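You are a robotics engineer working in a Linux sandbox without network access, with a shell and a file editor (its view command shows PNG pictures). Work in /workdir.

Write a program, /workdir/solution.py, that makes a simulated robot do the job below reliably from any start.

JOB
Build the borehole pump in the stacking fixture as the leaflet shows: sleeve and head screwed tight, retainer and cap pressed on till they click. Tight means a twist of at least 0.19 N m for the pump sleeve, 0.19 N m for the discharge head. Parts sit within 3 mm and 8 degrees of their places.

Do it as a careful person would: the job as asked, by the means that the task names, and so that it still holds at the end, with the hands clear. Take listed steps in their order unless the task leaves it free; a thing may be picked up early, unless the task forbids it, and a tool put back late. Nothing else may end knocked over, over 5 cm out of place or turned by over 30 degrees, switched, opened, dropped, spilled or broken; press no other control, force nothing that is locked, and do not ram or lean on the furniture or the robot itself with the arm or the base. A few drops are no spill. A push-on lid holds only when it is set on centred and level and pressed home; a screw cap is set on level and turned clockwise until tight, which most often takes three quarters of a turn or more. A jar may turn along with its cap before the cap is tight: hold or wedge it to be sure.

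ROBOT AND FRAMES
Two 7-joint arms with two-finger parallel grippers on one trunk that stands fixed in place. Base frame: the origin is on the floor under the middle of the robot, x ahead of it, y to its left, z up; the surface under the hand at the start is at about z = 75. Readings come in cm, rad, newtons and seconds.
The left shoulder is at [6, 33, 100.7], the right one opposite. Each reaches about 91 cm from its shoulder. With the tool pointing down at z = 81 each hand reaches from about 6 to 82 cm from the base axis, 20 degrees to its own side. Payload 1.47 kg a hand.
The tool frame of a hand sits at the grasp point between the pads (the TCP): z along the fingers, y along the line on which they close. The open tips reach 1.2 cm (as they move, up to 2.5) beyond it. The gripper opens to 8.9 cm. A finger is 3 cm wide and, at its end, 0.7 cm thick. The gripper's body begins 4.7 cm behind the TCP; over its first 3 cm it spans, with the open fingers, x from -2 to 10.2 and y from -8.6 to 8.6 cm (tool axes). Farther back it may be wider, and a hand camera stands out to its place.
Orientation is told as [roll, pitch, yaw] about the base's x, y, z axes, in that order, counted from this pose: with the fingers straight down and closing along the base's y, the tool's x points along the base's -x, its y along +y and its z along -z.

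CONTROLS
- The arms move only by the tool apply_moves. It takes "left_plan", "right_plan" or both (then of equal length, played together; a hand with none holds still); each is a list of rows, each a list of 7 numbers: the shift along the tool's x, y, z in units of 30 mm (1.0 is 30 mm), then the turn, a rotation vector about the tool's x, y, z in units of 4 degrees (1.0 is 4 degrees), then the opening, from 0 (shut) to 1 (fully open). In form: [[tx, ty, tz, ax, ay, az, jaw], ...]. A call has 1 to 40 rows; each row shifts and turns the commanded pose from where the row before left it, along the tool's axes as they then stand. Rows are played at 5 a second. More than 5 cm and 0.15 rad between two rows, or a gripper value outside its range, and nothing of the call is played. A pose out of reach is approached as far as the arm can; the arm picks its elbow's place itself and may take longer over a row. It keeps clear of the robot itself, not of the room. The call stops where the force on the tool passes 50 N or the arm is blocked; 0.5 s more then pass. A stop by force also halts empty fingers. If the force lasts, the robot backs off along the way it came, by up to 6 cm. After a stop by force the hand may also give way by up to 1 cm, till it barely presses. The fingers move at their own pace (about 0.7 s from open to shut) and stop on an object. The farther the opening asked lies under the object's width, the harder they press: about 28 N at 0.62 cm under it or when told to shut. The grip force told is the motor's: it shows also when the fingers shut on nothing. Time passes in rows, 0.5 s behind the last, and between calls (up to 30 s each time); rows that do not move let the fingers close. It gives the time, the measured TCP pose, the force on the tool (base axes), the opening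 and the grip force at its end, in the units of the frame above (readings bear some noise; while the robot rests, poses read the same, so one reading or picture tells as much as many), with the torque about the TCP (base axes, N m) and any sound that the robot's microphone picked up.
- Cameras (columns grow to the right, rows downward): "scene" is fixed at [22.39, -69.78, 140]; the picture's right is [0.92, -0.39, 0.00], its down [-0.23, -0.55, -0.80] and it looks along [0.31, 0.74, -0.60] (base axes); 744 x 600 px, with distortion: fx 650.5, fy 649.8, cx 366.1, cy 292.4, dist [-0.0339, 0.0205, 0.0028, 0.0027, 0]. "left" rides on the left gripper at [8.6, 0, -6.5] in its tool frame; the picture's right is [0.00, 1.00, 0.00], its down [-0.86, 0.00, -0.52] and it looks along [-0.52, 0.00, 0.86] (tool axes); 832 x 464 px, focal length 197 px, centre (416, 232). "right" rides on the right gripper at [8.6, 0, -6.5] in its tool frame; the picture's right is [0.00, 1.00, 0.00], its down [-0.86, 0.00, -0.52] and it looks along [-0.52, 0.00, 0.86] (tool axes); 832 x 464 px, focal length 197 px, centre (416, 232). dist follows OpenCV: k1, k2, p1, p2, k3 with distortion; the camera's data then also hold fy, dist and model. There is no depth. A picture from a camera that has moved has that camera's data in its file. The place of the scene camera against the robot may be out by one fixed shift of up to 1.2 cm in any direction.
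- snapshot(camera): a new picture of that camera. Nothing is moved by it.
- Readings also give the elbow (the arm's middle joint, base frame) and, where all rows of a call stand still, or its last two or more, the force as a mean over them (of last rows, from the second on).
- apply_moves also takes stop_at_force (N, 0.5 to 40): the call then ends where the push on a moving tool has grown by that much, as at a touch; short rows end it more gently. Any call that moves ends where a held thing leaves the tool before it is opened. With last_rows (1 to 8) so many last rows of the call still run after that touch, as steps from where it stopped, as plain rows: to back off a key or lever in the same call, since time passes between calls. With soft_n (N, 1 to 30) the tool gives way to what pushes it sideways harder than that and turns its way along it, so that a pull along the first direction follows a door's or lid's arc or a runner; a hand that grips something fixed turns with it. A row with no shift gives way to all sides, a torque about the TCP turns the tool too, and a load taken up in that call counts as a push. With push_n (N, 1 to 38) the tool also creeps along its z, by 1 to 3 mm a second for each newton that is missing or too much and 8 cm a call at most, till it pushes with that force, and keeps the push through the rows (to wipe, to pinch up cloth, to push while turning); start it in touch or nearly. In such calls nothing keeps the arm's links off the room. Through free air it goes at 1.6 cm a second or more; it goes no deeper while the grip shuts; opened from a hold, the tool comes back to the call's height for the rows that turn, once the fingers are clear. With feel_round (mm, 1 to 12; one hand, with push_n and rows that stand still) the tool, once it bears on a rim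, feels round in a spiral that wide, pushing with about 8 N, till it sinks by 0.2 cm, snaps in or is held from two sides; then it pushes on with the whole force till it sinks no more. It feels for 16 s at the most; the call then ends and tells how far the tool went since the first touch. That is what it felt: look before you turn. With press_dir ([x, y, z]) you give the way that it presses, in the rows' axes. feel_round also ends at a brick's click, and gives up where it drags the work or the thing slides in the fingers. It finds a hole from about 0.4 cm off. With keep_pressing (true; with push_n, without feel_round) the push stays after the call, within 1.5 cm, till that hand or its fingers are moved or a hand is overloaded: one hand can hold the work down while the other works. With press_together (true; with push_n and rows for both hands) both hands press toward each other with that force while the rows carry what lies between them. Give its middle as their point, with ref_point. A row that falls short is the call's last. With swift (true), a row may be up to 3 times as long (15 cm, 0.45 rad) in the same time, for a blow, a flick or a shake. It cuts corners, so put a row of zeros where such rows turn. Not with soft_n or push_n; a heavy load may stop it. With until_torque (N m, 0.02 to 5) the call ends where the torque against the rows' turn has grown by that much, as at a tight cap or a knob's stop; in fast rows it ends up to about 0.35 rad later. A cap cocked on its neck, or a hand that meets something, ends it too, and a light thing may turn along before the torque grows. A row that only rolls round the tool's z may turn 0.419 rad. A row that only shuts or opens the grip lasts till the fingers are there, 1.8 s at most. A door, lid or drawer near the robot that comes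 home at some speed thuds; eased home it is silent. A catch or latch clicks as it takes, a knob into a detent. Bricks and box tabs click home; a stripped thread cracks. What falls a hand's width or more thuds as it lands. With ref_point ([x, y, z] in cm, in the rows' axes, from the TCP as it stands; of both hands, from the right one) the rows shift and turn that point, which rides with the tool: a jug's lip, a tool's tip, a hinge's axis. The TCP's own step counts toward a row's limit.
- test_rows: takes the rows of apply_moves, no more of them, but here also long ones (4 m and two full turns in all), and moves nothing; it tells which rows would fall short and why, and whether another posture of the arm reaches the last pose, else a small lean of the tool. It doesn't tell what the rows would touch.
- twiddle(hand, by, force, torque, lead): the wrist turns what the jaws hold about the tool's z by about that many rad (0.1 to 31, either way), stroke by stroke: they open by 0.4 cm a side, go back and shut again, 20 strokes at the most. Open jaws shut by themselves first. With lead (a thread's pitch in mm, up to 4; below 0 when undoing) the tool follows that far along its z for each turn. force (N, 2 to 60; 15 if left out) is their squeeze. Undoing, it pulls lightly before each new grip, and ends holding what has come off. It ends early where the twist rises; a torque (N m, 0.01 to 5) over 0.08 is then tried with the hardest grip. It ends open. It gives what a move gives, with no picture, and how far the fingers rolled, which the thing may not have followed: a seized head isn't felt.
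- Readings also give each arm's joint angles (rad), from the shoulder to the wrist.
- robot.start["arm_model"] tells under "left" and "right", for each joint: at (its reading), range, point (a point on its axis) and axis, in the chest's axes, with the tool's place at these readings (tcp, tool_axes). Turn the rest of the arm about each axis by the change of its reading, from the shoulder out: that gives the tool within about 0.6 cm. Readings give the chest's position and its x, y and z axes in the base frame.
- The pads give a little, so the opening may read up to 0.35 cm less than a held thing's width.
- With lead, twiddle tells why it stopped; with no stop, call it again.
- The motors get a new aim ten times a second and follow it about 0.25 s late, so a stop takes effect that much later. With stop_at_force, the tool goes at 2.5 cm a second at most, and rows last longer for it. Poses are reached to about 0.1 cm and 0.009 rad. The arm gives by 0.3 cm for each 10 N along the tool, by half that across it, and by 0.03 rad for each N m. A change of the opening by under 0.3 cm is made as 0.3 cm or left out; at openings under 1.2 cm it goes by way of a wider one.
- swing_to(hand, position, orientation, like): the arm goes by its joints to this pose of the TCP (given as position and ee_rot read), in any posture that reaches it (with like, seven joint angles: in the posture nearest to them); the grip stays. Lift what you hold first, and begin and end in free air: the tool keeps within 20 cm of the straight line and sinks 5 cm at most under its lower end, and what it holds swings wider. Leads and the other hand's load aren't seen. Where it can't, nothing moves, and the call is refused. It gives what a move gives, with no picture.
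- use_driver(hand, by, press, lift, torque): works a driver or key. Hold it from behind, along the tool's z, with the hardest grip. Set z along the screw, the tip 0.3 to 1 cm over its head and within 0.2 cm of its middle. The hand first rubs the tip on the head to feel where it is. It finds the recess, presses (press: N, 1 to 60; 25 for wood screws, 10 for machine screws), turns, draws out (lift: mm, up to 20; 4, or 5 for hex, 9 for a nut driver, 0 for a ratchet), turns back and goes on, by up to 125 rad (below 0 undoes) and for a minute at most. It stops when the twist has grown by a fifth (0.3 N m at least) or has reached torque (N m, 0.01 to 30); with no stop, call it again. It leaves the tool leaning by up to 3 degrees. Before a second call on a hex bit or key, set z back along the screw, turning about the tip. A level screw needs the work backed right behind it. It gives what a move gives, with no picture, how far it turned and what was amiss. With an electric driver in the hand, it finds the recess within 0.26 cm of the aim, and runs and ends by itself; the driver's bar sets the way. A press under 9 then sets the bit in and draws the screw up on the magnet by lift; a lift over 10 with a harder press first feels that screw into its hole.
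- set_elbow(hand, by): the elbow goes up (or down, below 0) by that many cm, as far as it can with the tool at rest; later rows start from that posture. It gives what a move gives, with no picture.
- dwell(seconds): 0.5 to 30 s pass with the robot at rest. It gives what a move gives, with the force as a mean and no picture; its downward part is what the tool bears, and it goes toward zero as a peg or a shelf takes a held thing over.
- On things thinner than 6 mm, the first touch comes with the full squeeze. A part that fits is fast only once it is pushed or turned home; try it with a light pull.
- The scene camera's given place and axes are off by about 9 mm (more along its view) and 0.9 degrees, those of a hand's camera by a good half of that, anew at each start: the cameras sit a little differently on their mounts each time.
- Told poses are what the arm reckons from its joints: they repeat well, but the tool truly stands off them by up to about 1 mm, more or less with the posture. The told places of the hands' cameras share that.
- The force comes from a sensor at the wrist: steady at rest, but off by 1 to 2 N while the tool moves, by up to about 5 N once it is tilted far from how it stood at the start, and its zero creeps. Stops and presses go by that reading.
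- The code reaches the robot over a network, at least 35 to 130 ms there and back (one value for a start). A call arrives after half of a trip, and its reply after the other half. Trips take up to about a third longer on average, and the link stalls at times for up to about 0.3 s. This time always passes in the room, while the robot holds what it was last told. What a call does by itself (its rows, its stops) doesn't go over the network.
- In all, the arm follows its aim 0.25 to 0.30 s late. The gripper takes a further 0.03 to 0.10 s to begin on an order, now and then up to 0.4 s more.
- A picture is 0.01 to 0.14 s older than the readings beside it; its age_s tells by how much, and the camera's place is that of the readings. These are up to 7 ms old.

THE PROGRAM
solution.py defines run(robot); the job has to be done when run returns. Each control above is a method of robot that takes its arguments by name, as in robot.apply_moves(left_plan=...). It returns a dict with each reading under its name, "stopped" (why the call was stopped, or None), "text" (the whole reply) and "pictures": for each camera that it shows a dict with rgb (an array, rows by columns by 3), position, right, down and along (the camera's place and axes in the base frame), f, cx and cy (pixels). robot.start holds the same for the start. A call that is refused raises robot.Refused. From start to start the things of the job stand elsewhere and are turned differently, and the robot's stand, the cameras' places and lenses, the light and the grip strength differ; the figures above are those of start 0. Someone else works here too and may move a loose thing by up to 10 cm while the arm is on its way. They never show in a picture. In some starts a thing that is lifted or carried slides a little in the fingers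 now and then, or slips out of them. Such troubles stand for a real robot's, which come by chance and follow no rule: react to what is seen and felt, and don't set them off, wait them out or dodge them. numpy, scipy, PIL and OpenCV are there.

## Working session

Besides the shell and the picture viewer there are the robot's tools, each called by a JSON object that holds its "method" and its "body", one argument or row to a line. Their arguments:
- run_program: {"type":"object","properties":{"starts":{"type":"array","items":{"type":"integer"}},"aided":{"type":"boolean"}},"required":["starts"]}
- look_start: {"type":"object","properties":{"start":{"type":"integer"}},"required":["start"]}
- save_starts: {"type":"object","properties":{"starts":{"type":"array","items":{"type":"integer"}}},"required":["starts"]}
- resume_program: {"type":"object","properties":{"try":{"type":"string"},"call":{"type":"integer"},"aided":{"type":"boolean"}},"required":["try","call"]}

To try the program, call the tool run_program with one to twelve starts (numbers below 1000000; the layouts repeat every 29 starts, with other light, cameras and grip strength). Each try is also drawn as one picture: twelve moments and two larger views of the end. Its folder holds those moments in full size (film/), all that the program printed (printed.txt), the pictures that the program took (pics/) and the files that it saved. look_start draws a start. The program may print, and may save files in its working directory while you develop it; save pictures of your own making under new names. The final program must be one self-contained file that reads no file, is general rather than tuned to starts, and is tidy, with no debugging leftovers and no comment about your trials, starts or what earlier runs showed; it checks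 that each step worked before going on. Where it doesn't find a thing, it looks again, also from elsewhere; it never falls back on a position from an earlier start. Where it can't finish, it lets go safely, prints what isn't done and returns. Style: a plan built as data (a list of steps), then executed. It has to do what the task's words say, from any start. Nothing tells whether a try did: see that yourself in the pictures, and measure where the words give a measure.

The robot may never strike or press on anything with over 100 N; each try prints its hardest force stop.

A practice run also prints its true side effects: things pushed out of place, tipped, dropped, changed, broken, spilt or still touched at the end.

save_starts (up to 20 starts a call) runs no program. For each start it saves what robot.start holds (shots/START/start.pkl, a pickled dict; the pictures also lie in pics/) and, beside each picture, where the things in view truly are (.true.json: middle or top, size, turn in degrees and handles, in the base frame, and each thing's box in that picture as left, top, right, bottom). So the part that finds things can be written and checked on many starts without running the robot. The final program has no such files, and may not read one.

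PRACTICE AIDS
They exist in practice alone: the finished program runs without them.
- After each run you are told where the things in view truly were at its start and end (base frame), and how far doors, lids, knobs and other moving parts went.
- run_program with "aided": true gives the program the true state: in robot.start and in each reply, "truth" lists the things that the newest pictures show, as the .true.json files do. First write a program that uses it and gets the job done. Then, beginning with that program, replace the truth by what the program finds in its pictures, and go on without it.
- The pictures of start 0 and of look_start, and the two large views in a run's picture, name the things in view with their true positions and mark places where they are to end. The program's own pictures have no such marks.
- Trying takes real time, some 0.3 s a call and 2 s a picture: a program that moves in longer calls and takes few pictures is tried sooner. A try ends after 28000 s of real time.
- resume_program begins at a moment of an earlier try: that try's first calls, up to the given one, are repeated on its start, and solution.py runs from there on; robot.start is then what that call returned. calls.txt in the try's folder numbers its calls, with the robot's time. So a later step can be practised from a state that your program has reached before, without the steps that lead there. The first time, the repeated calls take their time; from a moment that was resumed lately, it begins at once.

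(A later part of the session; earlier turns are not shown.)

```bash
cd /workdir && cat src/d_fit.py src/d_shapes.py
```

```text
# ---------------------------------------------------------------- fitting edge models

@dataclass
class Shape:
    """A body about its z axis, with z = 0 at its foot."""
    rings: list                                    # solid rings: inner radius, outer radius, bottom, top
    circles: list = field(default_factory=list)    # edges: radius, height
    walls: list = field(default_factory=list)      # outlines of cylinders: radius, bottom, top
    lines: list = field(default_factory=list)      # straight edges: two ends
    boxes: list = field(default_factory=list)      # solid boxes: low corner, high corner
    under: list = field(default_factory=list)      # circles that show only from below

    def hides(self, points, eye):
        """Whether the body lies between each point and the eye."""
        ways = eye - points
        ways /= np.linalg.norm(ways, axis=1, keepdims=True)
        probes = points[:, None] + ways[:, None] * np.r_[0.12:1:0.12, 1:7:0.3, 7:14:0.7][:, None]
        radius, z = np.hypot(probes[..., 0], probes[..., 1]), probes[..., 2]
        hidden = np.zeros(radius.shape, bool)
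        for inner, outer, bottom, top in self.rings:
            hidden |= (radius > inner + 0.04 * (inner > 0)) & (radius < outer - 0.04) & (z > bottom + 0.04) \
                & (z < top - 0.04)
        for low, high in self.boxes:
            hidden |= np.all((probes > np.add(low, 0.04)) & (probes < np.subtract(high, 0.04)), -1)
        return hidden.any(1)

    def edges(self, eye):
        """Points and tangents of the edges that can be seen from the eye."""
        points, tangents, segments = [], [], list(self.lines)
        for radius, z in self.circles + self.under * bool(eye[2] < 0):
            angles = np.linspace(0, 2 * np.pi, 2 * int(radius * 14 + 4), endpoint=False) + np.arctan2(eye[1], eye[0])
            points.append(radius * heading(angles) + z * UP)
            tangents.append(heading(angles + np.pi / 2))
        for radius, bottom, top in self.walls:
            for side in (-1, 1):
                angle = np.arctan2(eye[1], eye[0]) + side * np.arccos(min(radius / np.hypot(*eye[:2]), 1))
                segments.append((radius * heading(angle) + bottom * UP, radius * heading(angle) + top * UP))
        for a, b in segments:
            way = np.subtract(b, a)
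            count = int(np.linalg.norm(way) / 0.28) + 1
            points.append(a + np.outer((np.arange(count) + 1) / (count + 1), way))
            tangents.append(np.tile(way / np.linalg.norm(way), (count, 1)))
        points, tangents = np.vstack(points), np.vstack(tangents)
        shown = ~self.hides(points, eye)
        return points[shown], tangents[shown]


def polygon(corners):
    return list(zip(corners, np.roll(corners, 1, 0)))


def hexagon(across_flats, z):
    """Edges of a hexagon with flats facing along x."""
    return polygon(across_flats / np.sqrt(3) * heading(np.radians(np.arange(30, 390, 60))) + z * UP)


def rectangle(x, y, z):
    return polygon(np.array([[x, y, z], [-x, y, z], [-x, -y, z], [x, -y, z]]))


class Sighting:
    """The edges of a body in one view: where the model puts them, and where the picture has them."""

    def __init__(self, view, body, blockers=(), reach=0):
        self.view = view
        eye = view.camera()[0]
        local, tangents = body.shape.edges(body.local(eye))
        points = body.pos + local @ body.rot.T
        pixels = view.project(points)
        along = view.project(points + 0.02 * tangents @ body.rot.T) - pixels
        lengths = np.linalg.norm(along, axis=1)
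        keep = (view.sample(view.free_mask(2 if view.mount.any() else 12), pixels) > 0.99) & (lengths > 1e-3)
        for other in blockers:
            keep &= ~other.shape.hides(other.local(points), other.local(eye))
        self.share = keep.sum() / max(len(keep), 1)
        self.local, pixels, along = local[keep], pixels[keep], along[keep] / lengths[keep, None]
        self.normals = np.stack([-along[:, 1], along[:, 0]], 1)
        self.found, self.weights = pixels, np.zeros(len(pixels))
        if len(pixels) > 5:
            self.trace(pixels + self.best_shift(pixels, reach) if reach else pixels, along)

    def strength(self, pixels):
        """The colour contrast across each edge point, from 0 to 1."""
        dx, dy = (self.view.sample(slope, pixels, (0, 0, 0)) for slope in self.view.slopes)
        across = np.linalg.norm(dx * self.normals[:, :1] + dy * self.normals[:, 1:], axis=-1)
        total = np.sqrt((dx ** 2 + dy ** 2).sum(-1)) + 1.5
        return across / (across + 6) * (across / total) ** 3

    def best_shift(self, pixels, reach):
        steps = np.arange(-reach, reach + 0.1)
        shifts = np.stack(np.meshgrid(steps, steps), -1).reshape(-1, 2)
        scores = self.strength(pixels + shifts[:, None]).mean(1)
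        return shifts[(scores * (1 - 0.06 * (shifts ** 2).sum(1) / reach ** 2)).argmax()]

    def trace(self, pixels, along):
        offsets = np.arange(-2.5, 2.51, 0.25)
        line = pixels + offsets[:, None, None] * self.normals
        contrast = 0
        for side in (-0.8, 0, 0.8):
            dx, dy = (self.view.sample(slope, line + side * along, (0, 0, 0)) for slope in self.view.slopes)
            contrast = contrast + dx * self.normals[:, :1] + dy * self.normals[:, 1:]
        contrast = ndimage.gaussian_filter1d(np.linalg.norm(contrast / 3, axis=-1), 1.6, axis=0, mode="nearest")
        is_peak = (contrast[1:-1] >= contrast[:-2]) & (contrast[1:-1] > contrast[2:])
        best = (is_peak * contrast[1:-1] * np.exp(-offsets[1:-1, None] ** 2 / 4)).argmax(0)
        index = np.arange(len(pixels))
        before, peak, after = contrast[best, index], contrast[best + 1, index], contrast[best + 2, index]
        fine = np.clip((after - before) / np.maximum(4 * peak - 2 * before - 2 * after, 1e-6), -0.5, 0.5)
        self.found = pixels + (offsets[best + 1] + 0.25 * fine)[:, None] * self.normals
        self.weights = is_peak[best, index] * ramp(peak, 1.5, 9)

    def misses(self, body, mount=None):
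        pixels = self.view.project(body.pos + self.local @ body.rot.T, mount)
        return ((pixels - self.found) * self.normals).sum(1)

    def support(self, body):
        """The share of the visible edges that the picture bears out."""
        if len(self.local) <= 5:
            return 0.0
        return float(np.mean((np.abs(self.misses(body)) < 1.0) * ramp(self.weights, 0, 0.4)))


def robust(misses, weights):
    return np.sign(misses) * np.sqrt(weights * np.log1p((misses / 0.5) ** 2)) * 0.5


def fit(body, views, spreads, reach=6, blockers=(), axes=np.eye(3), pivot=None):
    """Moves a body onto its edges in the views.

    spreads: how far it is expected to be off, as shifts along and turns about the given axes; 0 where it is fixed.
    Returns the moved body and the share of its edges that the pictures bear out.
    """
    spreads = np.asarray(spreads, float)
    basis = np.kron(np.eye(2), axes) * spreads
    if pivot is not None:
        basis[:3] += np.cross(basis[3:].T, body.pos - pivot).T
    basis = basis[:, spreads > 0]
    amounts, moved = np.zeros(basis.shape[1]), body
    for search in (reach, 0, 0):
        sightings = [Sighting(view, moved, blockers, search) for view in views]

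        def residuals(x):
            trial = body.moved(basis @ x)
            if search:
                return np.concatenate([s.misses(trial) * np.sqrt(s.weights) * 0.5 for s in sightings] + [0.5 * x])
            return np.concatenate([robust(s.misses(trial), s.weights) for s in sightings] + [0.7 * x])

        amounts = optimize.least_squares(residuals, amounts, diff_step=None, max_nfev=20).x
        moved = body.moved(basis @ amounts)
    counts = [len(s.local) + 1e-6 for s in sightings]
    return moved, float(np.average([s.support(moved) for s in sightings], weights=counts))


def evidence(body, views, blockers=()):
    """How many more of a body's edge points the views bear out than they deny."""
    sightings = [Sighting(view, body, blockers) for view in views]
    return sum((s.support(body) - 0.5) * len(s.local) for s in sightings)


def borne_out(body, support, views):
    """Whether the views show a fitted part, by its colour and its edges. Black on black shows few edges."""
    colour, points = body.pattern()[0][0]
    shares = [np.average(view.sample(view.colour(colour), view.project(points)),
                         weights=view.sample(view.free_mask(2), view.project(points)) + 0.01) for view in views]
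    return support > 0.85 or (max(shares) > 0.2 and support > {"diffuser": 0.4, "impeller": 0.62}.get(body.kind, 0.5))


def calibrate(mount, fixture, views):
    """Finds the error of a hand camera's mount, and the fixture's place as that arm reckons it."""
    spreads = np.array([0.5, 0.5, 0.5, 0.01, 0.01, 0.01])
    free = np.eye(6)[:, [0, 1, 5]]
    state, moved = np.r_[mount, 0, 0, 0], fixture
    for search in (16, 8, 3, 0, 0):
        sightings = [Sighting(view, moved, (), search) for view in views]

        def residuals(x):
            trial = fixture.moved(free @ x[6:])
            misses = [s.misses(trial, x[:6]) * (0.25 if search else 1) for s in sightings]
            return np.concatenate([robust(m, s.weights) for m, s in zip(misses, sightings)] + [x[:6] / spreads])

        state = optimize.least_squares(residuals, state, x_scale=np.r_[spreads, 1, 1, 0.05], max_nfev=30).x
        mount[:], moved = state[:6], fixture.moved(free @ state[6:])
    return moved, float(np.median([s.support(moved) for s in sightings]))


SHAPES = {
    "fixture": Shape([(2.6, 3.8, 1, 2.2)], [(3.78, 2.17), (3.8, 1.0)], [(3.8, 1, 2.2)],
                     rectangle(5.5, 6.5, 1.0) + rectangle(5.5, 6.5, 0.0) + hexagon(4.48, 2.2),
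                     [((-5.5, -6.5, 0), (5.5, 6.5, 1))]),
    "housing": Shape([(0, 2.8, 1.2, 3.0), (1.0, 2.8, 3.0, 4.5), (1.0, 2.45, 4.4, 5.45), (1.1, 2.28, 5.3, 5.6)],
                     [(2.8, 1.21), (2.81, 4.5), (2.28, 5.59), (1.09, 5.59)], [(2.79, 1.2, 4.5)]),
    "housing foot": Shape([(0, 1.95, 0, 1.2), (0, 2.8, 1.2, 4.5)],
                          lines=hexagon(4.0, 0.0) + [(a, a + 1.2 * UP) for a, _ in hexagon(4.0, 0.0)]),
    "impeller": Shape([(0, 2, 0.05, 0.2), (1.2, 2, 0.85, 1), (0.6, 0.8, 0, 2.36)],
                      [(2.02, 0.08), (2.02, 0.98), (1.19, 1.02), (0.8, 2.35)], [(0.81, 1, 2.3)], under=[(0.62, 0.0)]),
    "diffuser": Shape([(2.1, 2.39, 0.03, 2.38), (0.85, 2.39, 1.6, 2.0)],
                      [(2.38, 0.04), (2.39, 2.36), (0.83, 2.0)], [(2.38, 0, 2.4)], under=[(2.12, 0.0), (0.9, 1.55)]),
    "bearing": Shape([(2.05, 2.4, 0.03, 1.16), (0.43, 0.9, 0, 1.6)],
                     [(2.41, 0.05), (2.41, 1.14), (2.04, 1.22), (0.91, 1.6), (0.42, 1.61)], [(2.41, 0, 1.2)],
                     under=[(2.04, 0.0), (0.91, 0.0), (0.45, 0.0)]),
    "poppet": Shape([(0, 1.1, 0.03, 0.55), (0, 1.38, 0.55, 0.95), (0, 0.6, 0.1, 3.57)],
                    [(1.39, 0.95), (1.39, 0.55), (1.11, 0.05), (0.5, 3.66)], [(0.61, 1.0, 3.5)]),
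    "retainer": Shape([(0.65, 1.4, 0.03, 0.65), (0.65, 1.8, 0.62, 1.78)],
                      [(1.81, 0.63), (1.8, 1.75), (0.63, 1.81), (1.41, 0.05)], [(1.8, 0.6, 1.75)],
                      under=[(0.7, 0.0)]),
    "head": Shape([(1.5, 2.4, 0.12, 1.6), (1.0, 2.78, 1.55, 2.78), (1.45, 2.0, 2.7, 4.97)],
                  [(2.77, 1.55), (2.8, 2.77), (2.0, 4.97), (1.45, 4.96), (2.42, 0.14)],
                  [(1.99, 2.8, 4.95), (2.79, 1.6, 2.75)], under=[(1.85, 0.0)]),
    "block": Shape([(0.95, 1.9, 0, 2.4), (0, 3.0, 0, 0.6)]),
    "cap": Shape([(1.85, 2.15, 0.05, 1.28), (0, 2.15, 1.0, 1.28)], [(2.17, 0.06), (2.16, 1.27)], [(2.17, 0.05, 1.25)],
                 under=[(1.85, 0.02), (1.82, 1.0)]),
    "sleeve": Shape([(2.5, 2.7, 0, 13.4)], [(2.7, 0), (2.7, 13.4), (2.5, 13.4)], [(2.7, 0, 13.4)],
                    under=[(2.5, 0)]),
    "shaft": Shape([(0, 0.9, 0, 2.5), (0, 0.55, 0, 12.2), (0, 0.4, 0, 13.68)], [(0.9, 2.5), (0.9, 0.05), (0.38, 13.68)],
                   [(0.58, 2.7, 12.0), (0.4, 12.3, 13.6), (0.9, 0.1, 2.4)]),
}


def bore_angle(body, views):
    """The heading of a flat of an impeller's hexagonal bore."""
    angles = np.arange(72) * np.pi / 36
    points = body.pos + (np.linspace(0.52, 0.68, 5)[:, None, None] * heading(angles) + 2.4 * UP) @ body.rot.T
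    wave = sum((v.sample(v.rgb.astype(np.float32), v.project(points)).sum((0, 2)) * np.exp(6j * angles)).sum() for v in views)
    return np.angle(wave) / 6


def foot_angle(body, views):
    """The heading of a flat of the housing's hexagonal foot."""
    angles = np.radians(np.arange(0, 60, 1.5))
    scores = np.zeros(len(angles))
    for view in views:
        for i, angle in enumerate(angles):
            trial = Part("housing foot", body.pos, body.rot @ turn(angle * UP))
            sighting = Sighting(view, trial)
            scores[i] += sighting.strength(view.project(trial.pos + sighting.local @ trial.rot.T)).sum()
    return angles[ndimage.gaussian_filter1d(scores, 1.0, mode="wrap").argmax()]
```

```bash
cd /workdir && cat src/e_parts.py src/f_motion.py
```

```text
# ---------------------------------------------------------------- the parts

@dataclass(frozen=True)
class Kind:
    """A kind of part: its outline, how it is held and how it can come to rest."""
    pieces: tuple            # convex pieces of its outline, each of (radius, height) from the foot up
    width: float = 0.0       # between the pads, when it stands
    low: float = 0.0         # height over its foot at which the fingertips then end
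    band: tuple = ()         # where it is held when it has fallen: width, lowest and highest height
    colour: str = "steel"
    rests: tuple = (0,)      # tilts in degrees

    @cached_property
    def outline(self):
        return np.vstack(self.pieces)

    @cached_property
    def height(self):
        return self.outline[:, 1].max()

    @cached_property
    def radius(self):
        return self.outline[:, 0].max()

    @cached_property
    def surface(self):
        points = []
        for piece in self.pieces:
            outline = [(0, piece[0][1]), *piece, (0, piece[-1][1])]
            for (r0, z0), (r1, z1) in zip(outline, outline[1:]):
                for share in np.linspace(0, 1, int(np.hypot(r1 - r0, z1 - z0) / 0.9) + 2)[1:]:
                    radius = r0 + share * (r1 - r0)
                    points.append(ring(radius, z0 + share * (z1 - z0), int(radius * 7) + 4))
        return np.vstack(points)

    @cached_property
    def sections(self):
        """Radius and height of some cuts through it."""
        cuts = []
        for piece in self.pieces:
            radii, heights = np.transpose(piece)
            count = int(np.ptp(heights) / 1.5) + 2
            cuts += [(np.interp(z, heights, radii), z) for z in heights[0] + np.ptp(heights) * (np.arange(count) + 0.5) / count]
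        return cuts


KINDS = {
    "housing": Kind(([(2.3, 0), (2.8, 1.2), (2.8, 4.5), (2.4, 5.6)],),
                    5.55, 2.0, (5.55, 2.4, 3.4), "steel", (0, 90, 180)),
    "shaft": Kind(([(0.9, 0), (0.9, 2.5)], [(0.55, 2.5), (0.55, 12.2), (0.4, 13.8)]),
                  1.05, 9.6, (1.05, 9.6, 9.6), "steel", (0, 92)),
    "impeller": Kind(([(2.0, 0), (2.0, 1.0)], [(0.8, 1.0), (0.8, 2.4)]),
                     1.56, 1.2, (3.95, 0.5, 0.5), "white", (0, 90, 131, 180)),
    "diffuser": Kind(([(2.4, 0), (2.4, 2.4)],),
                     4.8, 0.45, (4.8, 1.2, 1.2), "black", (0, 90, 180)),
    "bearing": Kind(([(2.4, 0), (2.4, 1.2), (0.9, 1.6)],),
                    4.71, 0.25, (4.71, 0.6, 0.6), "yellow", (0, 90, 165, 180)),
    "sleeve": Kind(([(2.7, 0), (2.7, 13.4)],),
                   5.35, 8.5, (5.35, 3.4, 10.0), "steel", (0, 90)),
    "head": Kind(([(2.4, 0), (2.8, 1.55), (2.8, 2.8)], [(2.0, 2.8), (2.0, 5.0)]),
                 3.96, 3.05, (5.55, 2.2, 2.2), "yellow", (0, 90, 110, 180)),
    "poppet": Kind(([(1.1, 0), (1.4, 0.55), (1.4, 0.95)], [(0.6, 0.95), (0.6, 3.7)]),
                   1.2, 2.7, (2.75, 0.75, 0.75), "white", (0, 107)),
    "retainer": Kind(([(1.4, 0), (1.8, 0.6), (1.8, 1.8)],),
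                     3.55, 0.85, (3.55, 1.1, 1.1), "green", (0, 90, 180)),
    "cap": Kind(([(2.15, 0), (2.15, 1.3)],),
                4.23, 0.3, (4.23, 0.55, 0.55), "red", (0, 90, 180)),
    "fixture": Kind(([(3.8, 1.0), (3.8, 2.2)],)),
    "block": Kind(([(4.2, 0), (4.2, 0.6)], [(1.9, 0.6), (1.9, 2.4)])),
}
SHAFT_IN_BLOCK = 0.6


@dataclass(eq=False)
class Part:
    """A part at a pose: the middle of its foot and its axes."""
    kind: str
    pos: np.ndarray
    rot: np.ndarray = field(default_factory=lambda: np.eye(3))
    tried: list = field(default_factory=list)    # the tool's axes in each attempt to take it

    @classmethod
    def resting(cls, kind, spot, tilt=0.0, yaw=0.0):
        """A part that rests with its middle over a spot, its top tilted toward a heading."""
        part = cls(kind, np.zeros(3), turn(yaw * UP) @ turn([0, tilt, 0]))
        part.pos = spot - part.spot
        return part

    @property
    def shape(self):
        return SHAPES[self.kind]

    @property
    def size(self):
        return KINDS[self.kind]

    @property
    def tilt(self):
        return float(np.arccos(np.clip(self.rot[2, 2], -1, 1)))

    @property
    def yaw(self):
        return float(np.arctan2(self.rot[1, 2], self.rot[0, 2]))

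    @property
    def upright(self):
        return bool(self.rot[2, 2] > 0.9)

    @property
    def lying(self):
        return bool(abs(self.rot[2, 2]) < 0.9)

    @property
    def width(self):
        return self.size.width if self.upright else self.size.band[0]

    @property
    def middle(self):
        return self.world(self.size.height / 2 * UP)

    @property
    def top(self):
        return float(self.surface()[:, 2].max())

    @property
    def spot(self):
        """The place under its middle, at the height of its lowest point."""
        return np.r_[self.middle[:2], self.pos[2] + (self.size.outline @ [-np.sin(self.tilt), np.cos(self.tilt)]).min()]

    def local(self, points):
        return (points - self.pos) @ self.rot

    def world(self, points):
        return self.pos + np.asarray(points, float) @ self.rot.T

    def moved(self, change):
        return Part(self.kind, self.pos + change[:3], turn(change[3:6]) @ self.rot)

    def swung(self, angle):
        return Part(self.kind, self.middle + turn(angle * UP) @ (self.pos - self.middle), turn(angle * UP) @ self.rot)

    def reversed(self):
        return Part(self.kind, self.world(self.size.height * UP), self.rot @ turn([0, np.pi, 0]))

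    def become(self, other):
        self.pos, self.rot = other.pos, other.rot

    def surface(self):
        return self.world(self.size.surface)

    def hulls(self):
        return [self.world(np.vstack([ring(r, z) for r, z in piece])) for piece in self.size.pieces]

    def boxes(self):
        heights = np.linspace(0, self.size.height, int(self.size.height / 2) + 2)
        slices = [self.world(np.vstack([ring(self.size.radius, a), ring(self.size.radius, b)]))
                  for a, b in zip(heights, heights[1:])]
        return np.array([(points.min(0), points.max(0)) for points in slices])

    def pattern(self):
        """Points that show the part's colour in this pose, and pairs of points around it."""
        inside = self.world(np.vstack([ring(0.75 * r, z, 6) for r, z in self.size.sections]))
        surface, ways = self.surface(), ring(1, 0, 8)
        around = [surface[(surface @ way).argmax()] + 0.7 * way for way in ways]
        if self.lying:
            around += [self.world([0, side * (r + 0.8), z]) for r, z in self.size.sections for side in (-1, 1)]
        around = np.array(around) * [1, 1, 0]
        return [(self.size.colour, inside)], outline_pairs(around, around + surface[:, 2].max() * UP)

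    def grasp(self, spin, lean):
        """The tool's pose that holds this part, leant against the part's axis and spun about it."""
        rot, tip = attitude(spin, lean), tip_reach(self.width)
        tool = self.rot @ rot
        if self.upright:
            along = -np.sign(rot[2, 0]) * min(0.5, abs(lean))
            height = self.size.low + (1.5 - abs(along)) * abs(np.sin(lean))
            return self.world(height * UP) - tool @ [along, 0, tip], tool
        # As far inside the pads as their lowest corner allows over what the part rests on.
        centre = self.world(self.size.band[2 if np.cos(lean) > 0 else 1] * UP)
        spare, sine, cosine = centre[2] - self.spot[2] - 0.18, max(abs(tool[2, 0]), 1e-3), max(-tool[2, 2], 1e-3)
        depth = min(max(1.0, self.size.radius - 0.9), max(spare / 2, spare - 1.5 * sine) / cosine)
        inset = min(1.5, (spare - depth * cosine) / sine + 0.01 / sine)
        return centre - tool @ [-np.sign(tool[2, 0]) * (1.5 - inset), 0, tip - depth], tool

# ---------------------------------------------------------------- arms and clearance

class Trouble(Exception):
    """A step cannot be finished."""


class Setback(Exception):
    """Something did not go as planned; the step can be tried again."""


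class NoWay(Setback):
    """No free way leads to a pose; nothing has moved."""


def attitude(yaw, lean=0.0):
    """Tool axes: pointing down, leant toward the camera's side by lean, then turned about the vertical."""
    return turn(yaw * UP) @ turn([0, -lean, 0]) @ TOOL_DOWN


def yaw_of(rot):
    return float(np.arctan2(-rot[0, 1], rot[1, 1]))


def lean_of(rot):
    return float(np.arctan2(-rot[2, 0], -rot[2, 2]))


class Chain:
    """The kinematics of one arm."""

    def __init__(self, start, name):
        model = start["arm_model"][name]
        axes, origin = np.array(start["chest axes"]), np.array(start["chest position"])
        self.zero, self.range = np.array(model["at"]), np.array(model["range"])
        self.points, self.axes = np.array(model["point"]) @ axes + origin, np.array(model["axis"]) @ axes
        self.axes /= np.linalg.norm(self.axes, axis=1, keepdims=True)
        self.tcp = np.array(model["tcp"]) @ axes + origin
        self.rot = Rotation.from_matrix((np.array(model["tool_axes"]) @ axes).T).as_matrix()
        self.side = 1 if name == "left" else -1

    def forward(self, joints):
        rot, shift, points, axes = np.eye(3), np.zeros(3), [], []
        for point, axis, angle in zip(self.points, self.axes, joints - self.zero):
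            points.append(rot @ point + shift)
            axes.append(rot @ axis)
            step = turn(axis * angle)
            shift, rot = shift + rot @ (point - step @ point), rot @ step
        return rot @ self.tcp + shift, rot @ self.rot, np.array(points), np.array(axes)

    def bearing(self, pos):
        return float(np.arctan2(*(pos - self.points[0])[1::-1]))

    def twist(self, pos, rot):
        """The tool's yaw against the arm's bearing, from 0 to 2 pi; the wrist cannot pass through 0."""
        return (yaw_of(rot) - self.bearing(pos)) % (2 * np.pi)

    def solve(self, pos, rot, ease=0.2):
        """Joint angles for a pose, with the elbow up, or None where the pose is not well within reach."""
        joints = np.array([-self.side * self.bearing(pos), 0.1, 0, 1.8, 0, 1.2,
                           self.side * (self.twist(pos, rot) - np.pi)])
        for _ in range(24):
            at, at_rot, points, axes = self.forward(joints)
            error = np.r_[(pos - at) / 30, cv2.Rodrigues(rot @ at_rot.T)[0].ravel()]
            if np.abs(error).max() < 2e-3:
                margins = np.minimum(joints - self.range[:, 0], self.range[:, 1] - joints)
                return joints if margins.min() > ease and joints[3] > 2.5 * ease else None
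            arms = (at - points) / 30
            swings = axes[:, [1, 2, 0]] * arms[:, [2, 0, 1]] - axes[:, [2, 0, 1]] * arms[:, [1, 2, 0]]
            jacobian = np.hstack([swings, axes]).T * [1, 1, 0.5, 1, 1, 1, 1]
            step = jacobian.T @ np.linalg.solve(jacobian @ jacobian.T + 2e-3 * np.eye(6), error)
            joints = joints + step * [1, 1, 0.5, 1, 1, 1, 1] * min(1, 0.4 / np.abs(step).max())
        return None


HAND_BODY = np.array([((-2.8, -5.2, -7.5), (2.8, 5.2, -4.65)), ((-3.1, -5.2, -11), (3.1, 5.2, -7.5)),
                      ((-3.8, -5.2, -15), (3.8, 5.2, -11)), ((-5.8, -2.6, -11.7), (-3, 2.6, -7.5)),
                      ((7.2, -1.5, -8.8), (10.2, 1.5, -4.9)), ((3, -0.8, -12.6), (8, 0.8, -7.5)),
                      ((-4.5, -4.5, -21), (4.5, 4.5, -15)), ((-7, -7, -31), (7, 7, -21))])


def hand_boxes(gap):
    """The fingers, gripper, camera and wrist as boxes (low corner, high corner) in the tool's frame."""
    half, tip = gap / 2, tip_reach(gap)
    boxes = list(HAND_BODY)
    for low, high in (((-1.5, half, tip - 3.9), (1.5, half + 0.75, tip)),
                      ((-1.0, half, tip - 3.9), (1.0, half + 1.4, tip - 0.9)),
                      ((-1.4, max(half - 1.2, 0.9), tip - 5.7), (1.4, half + 2.6, tip - 3.9)),
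                      ((-1.0, 0.9, -8.5), (1.0, min(half + 5.0, 8.6), tip - 5.7))):
        boxes += [(low, high), ((low[0], -high[1], low[2]), (high[0], -low[1], high[2]))]
    return np.array(boxes)


def box_distances(points, boxes):
    """Signed distance from each point to the nearest box."""
    beyond = np.maximum(boxes[:, None, 0] - points, points - boxes[:, None, 1])
    return (np.linalg.norm(np.maximum(beyond, 0), axis=-1) + np.minimum(beyond.max(-1), 0)).min(0)


def clearance(pos, rot, boxes, obstacles):
    """The least distance between boxes that ride with the tool and the obstacle points."""
    local = (obstacles - pos) @ rot
    near = local[np.all((local > boxes[:, 0].min(0) - 4) & (local < boxes[:, 1].max(0) + 4), axis=1)]
    return min(4.0, float(box_distances(near, boxes).min())) if len(near) else 4.0


def headroom(pos, rot, boxes, obstacles):
    """The least clearance at a pose and on the way straight up from it."""
    return min(clearance(pos + rise * UP, rot, boxes, obstacles) for rise in (0, 2, 4, 7, 10))


def lowest(pos, rot, boxes):
    return float(pos[2] + np.minimum(boxes[:, 0] * rot[2], boxes[:, 1] * rot[2]).sum(1).min())


class Hand:
    """One arm with its gripper and camera. pos and rot are the commanded pose, at and at_rot the measured one."""

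    def __init__(self, robot, name):
        self.robot, self.name, self.chain = robot, name, Chain(robot.start, name)
        self.mount = np.zeros(6)
        self.load = None      # the part in the fingers, with its pose in the tool's frame
        self.load_gap = 0     # the fingers' gap on that part
        self.origin = None    # that part where it was picked up
        self.errand = None    # the step that it was picked up for
        self.lost = None      # a part that has left the fingers, where it was last
        self.heard = ""
        self.note(robot.start)
        self.pos, self.rot, self.opening = self.at, self.at_rot, FULL_GAP

    def note(self, reply):
        self.heard += str(reply.get("heard") or "")
        self.at = np.array(reply[self.name + "_position"], float)
        self.at_rot = Rotation.from_euler("xyz", reply[self.name + "_ee_rot"]).as_matrix() @ TOOL_DOWN
        self.gap, self.joints = reply[self.name + "_finger_gap"], np.array(reply[self.name + "_joint angles"])
        self.force = np.array(reply.get(self.name + "_mean force") or reply[self.name + "_force"], float)
        return reply

    def rest_here(self):
        self.pos, self.rot = self.at, self.at_rot

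    def view_of(self, reply):
        return View(reply["pictures"][self.name], self.at, self.at_rot, self.gap, self.mount)

    def held(self):
        """The part in the fingers, where it now is."""
        return Part(self.load.kind, self.at + self.at_rot @ self.load.pos, self.at_rot @ self.load.rot)

    def hold(self, part):
        self.load = Part(part.kind, (part.pos - self.at) @ self.at_rot, self.at_rot.T @ part.rot)

    def hulls(self):
        return [self.at + box_corners(*box.T) @ self.at_rot.T for box in hand_boxes(self.gap)]

    def boxes(self):
        """The room that the hand takes up with its load, or while its fingers go to the opening asked."""
        if self.load is not None:
            return np.vstack([hand_boxes(self.gap), self.load.boxes()])
        gaps = np.linspace(self.gap, self.opening, int(abs(self.gap - self.opening) / 2 + 1.8))
        return np.vstack([HAND_BODY] + [hand_boxes(gap)[len(HAND_BODY):] for gap in gaps])

    def play(self, poses, **options):
        """Plays one row for each pose. Returns why the robot stopped, or None."""
        for first in range(0, len(poses), 40):
            stations = [(self.pos, self.rot)] + poses[first:first + 40]
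            rows = [[*((p1 - p0) @ r0 / 3.0), *(np.degrees(rotvec_of(r0.T @ r1)) / 4), self.opening / FULL_GAP]
                    for (p0, r0), (p1, r1) in zip(stations, stations[1:])]
            reply = self.note(self.robot.apply_moves(**{self.name + "_plan": np.array(rows).tolist()}, **options))
            self.pos, self.rot = stations[-1]
            stopped = reply["stopped"] or ("it fell short" if np.linalg.norm(self.at - self.pos) > 1.0 else None)
            if stopped and "on the row's line" in reply["text"]:
                self.pos, self.rot = self.nearest(stations)
            elif stopped:
                self.rest_here()
            if np.linalg.norm(self.at - self.pos) > 0.4 or np.linalg.norm(rotvec_of(self.at_rot.T @ self.rot)) > 0.025:
                self.rest_here()
            if self.load is not None:
                self.feel_load(stopped or "")
            if stopped:
                return stopped
        return None

    def feel_load(self, stopped):
        """Notes from the fingers whether the load has slipped out, or down to its narrower end."""
        size = self.load.size
        if "left the tool" in stopped or self.gap < 0.7 * self.load_gap:
            self.lost, self.load = self.held(), None
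            raise Setback("the %s slipped out of the fingers" % self.lost.kind)
        if self.gap < 0.9 * self.load_gap:
            self.load.pos = self.load.world(-max(size.height - size.low - 1.0, 0) * UP)
            self.load_gap = self.gap

    def nearest(self, stations):
        """The pose on a way that is nearest to where the tool stands."""
        poses = []
        for (p0, _), (p1, r1) in zip(stations, stations[1:]):
            share = np.clip((self.at - p0) @ (p1 - p0) / max((p1 - p0) @ (p1 - p0), 1e-9), 0, 1)
            poses.append((p0 + share * (p1 - p0), r1))
        return min(poses, key=lambda pose: np.linalg.norm(pose[0] - self.at))

    def line(self, start, end, step=4.0):
        """Poses along a straight way, turning the way round that the wrist allows."""
        (p0, r0), (p1, r1) = start, end
        yaw0, yaw1 = yaw_of(r0), yaw_of(r1)
        swing = self.chain.twist(p1, r1) - self.chain.twist(p0, r0) + self.chain.bearing(p1) - self.chain.bearing(p0)
        if abs(swing) > 6.0 and np.linalg.norm(p1 - p0) < 6:
            swing = wrap(swing)
        rest = turn(-yaw0 * UP) @ r0
        tilt = rotvec_of(turn(-yaw1 * UP) @ r1 @ rest.T)
        count = int(max(np.linalg.norm(p1 - p0) / step, np.hypot(swing, np.linalg.norm(tilt)) / 0.14)) + 1
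        return [(p0 + s * (p1 - p0), turn((yaw0 + s * swing) * UP) @ turn(s * tilt) @ rest)
                for s in np.linspace(0, 1, count + 1)[1:]]

    def path(self, goals, step=4.0):
        stations = [(self.pos, self.rot)] + list(goals)
        return [pose for a, b in zip(stations, stations[1:]) for pose in self.line(a, b, step)]

    def move(self, pos, rot=None, step=4.0, rest=0, **options):
        goal = (np.asarray(pos, float), self.rot if rot is None else rot)
        return self.play(self.path([goal], step) + [goal] * rest, **options)

    def grip(self, opening):
        self.opening = float(np.clip(opening, 0, FULL_GAP))
        return self.play([(self.pos, self.rot)] * 2)

    def press(self, force):
        self.play([(self.pos, self.rot)] * 10, push_n=force)
        self.rest_here()

    def twiddle(self, angle, **options):
        """Turns what the fingers hold along a thread. Returns how far they rolled and why they stopped."""
        reply = self.note(self.robot.twiddle(hand=self.name, by=angle, force=20, lead=2.0 * np.sign(angle), **options))
        self.rest_here()
        return abs(reply.get("fingers rolled", 0)), reply["stopped"] or ""

    def unwind(self):
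        """Rolls the wrist away from the end of its range."""
        way = self.chain.side * np.sign(self.joints[6])
        self.play([(self.pos, self.rot @ turn([0, 0, way * angle])) for angle in (0.3, 0.6, 0.9)])

    def raise_elbow(self):
        """Brings the arm back to its plain posture, if it has strayed from it."""
        joints = self.chain.solve(self.pos, self.rot)
        if joints is None or abs(self.joints[2] - joints[2]) < 0.5:
            return
        try:
            self.note(self.robot.swing_to(hand=self.name, position=self.pos.tolist(), like=joints.tolist(),
                                          orientation=Rotation.from_matrix(self.rot @ TOOL_DOWN).as_euler("xyz").tolist()))
        except self.robot.Refused:
            return
        self.rest_here()

    def reaches(self, pos, rot, obstacles, ease=0.2):
        """Whether the arm reaches a pose with its joints at ease and its forearm clear."""
        joints = self.chain.solve(pos, rot, ease) if abs(self.chain.twist(pos, rot) - np.pi) < 3.1 - 3 * ease else None
        if joints is None or joints[5] < 1.5 * ease or joints[3] > 3.15 - 1.5 * ease:
            return False
        shoulder, elbow, wrist = self.chain.forward(joints)[2][[1, 3, 5]]
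        shares = np.clip((obstacles - elbow) @ (wrist - elbow) / np.sum((wrist - elbow) ** 2), 0, 1)
        return np.linalg.norm(obstacles - elbow - np.outer(shares, wrist - elbow), axis=1).min() > 6 + 10 * ease \
            and np.linalg.norm(wrist - shoulder * [1, -1, 1]) > 22 + 10 * ease

    def ceiling(self, pos, rot):
        """How high the tool can rise straight up from a pose."""
        height = pos[2]
        while height < BENCH_Z + 38 and self.chain.solve(np.r_[pos[:2], height + 4], rot) is not None:
            height += 2.5
        return height

    def ways(self, goal, hubs):
        """Kinds of way to a pose, the plainest first: up, across and down; by way of a hub; by scattered stations."""
        ends = [(self.pos, self.rot), goal]
        tops, chance = [self.ceiling(*end) for end in ends], np.random.default_rng(0)
        levels = np.arange(min(self.pos[2], goal[0][2]), BENCH_Z + 39, 2.5)

        def way(heights, vias):
            first, last = [(np.r_[p[:2], np.clip(h, p[2], top)], r) for (p, r), h, top in zip(ends, heights, tops)]
            return [first, *vias, last]

        def station(near, rot):
            pos = np.r_[near[:2] + chance.uniform((-22, -20), (2, 20)), BENCH_Z + chance.uniform(10, 34)]
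            twist = np.pi + chance.uniform(0.3, 1.0) * (self.chain.twist(near, rot) - np.pi)
            return pos, attitude(self.chain.bearing(pos) + twist, chance.uniform() * lean_of(rot) - chance.uniform(0, 0.4))

        yield (way((z, z), []) for z in levels)
        yield (way((z, z), [(np.r_[hub, z], rot) for rot in rots])
               for rots in ([goal[1]], [self.rot], [self.rot, goal[1]]) for hub in hubs for z in levels)
        yield (way(BENCH_Z + chance.uniform(8, 34, 2), [station(*end) for end in ends if chance.uniform() < 0.8])
               for _ in range(400))

    def route(self, pos, rot, obstacles, hubs):
        """Stations of a free way to a pose."""
        boxes, best, best_margin = self.boxes(), None, 0.3
        for ways, enough in zip(self.ways((pos, rot), hubs), (1.2, 0.7, 0.3)):
            for stations in ways:
                way = stations[:1] + [pose for a, b in zip(stations, stations[1:]) for pose in self.line(a, b, 2.0)]
                margin = 4.0
                for p, r in way[::-1]:
                    if margin > best_margin:
                        margin = min(margin, lowest(p, r, boxes) - BENCH_Z - 4, clearance(p, r, boxes, obstacles))
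                if margin > best_margin and all(self.reaches(*pose, obstacles, 0.1) for pose in way[2:-1:3]):
                    best, best_margin = stations + [(pos, rot)], margin
                if best_margin > 1.5:
                    break
            if best_margin > enough:
                return best
        raise NoWay("there is no free way for the %s hand" % self.name)
```

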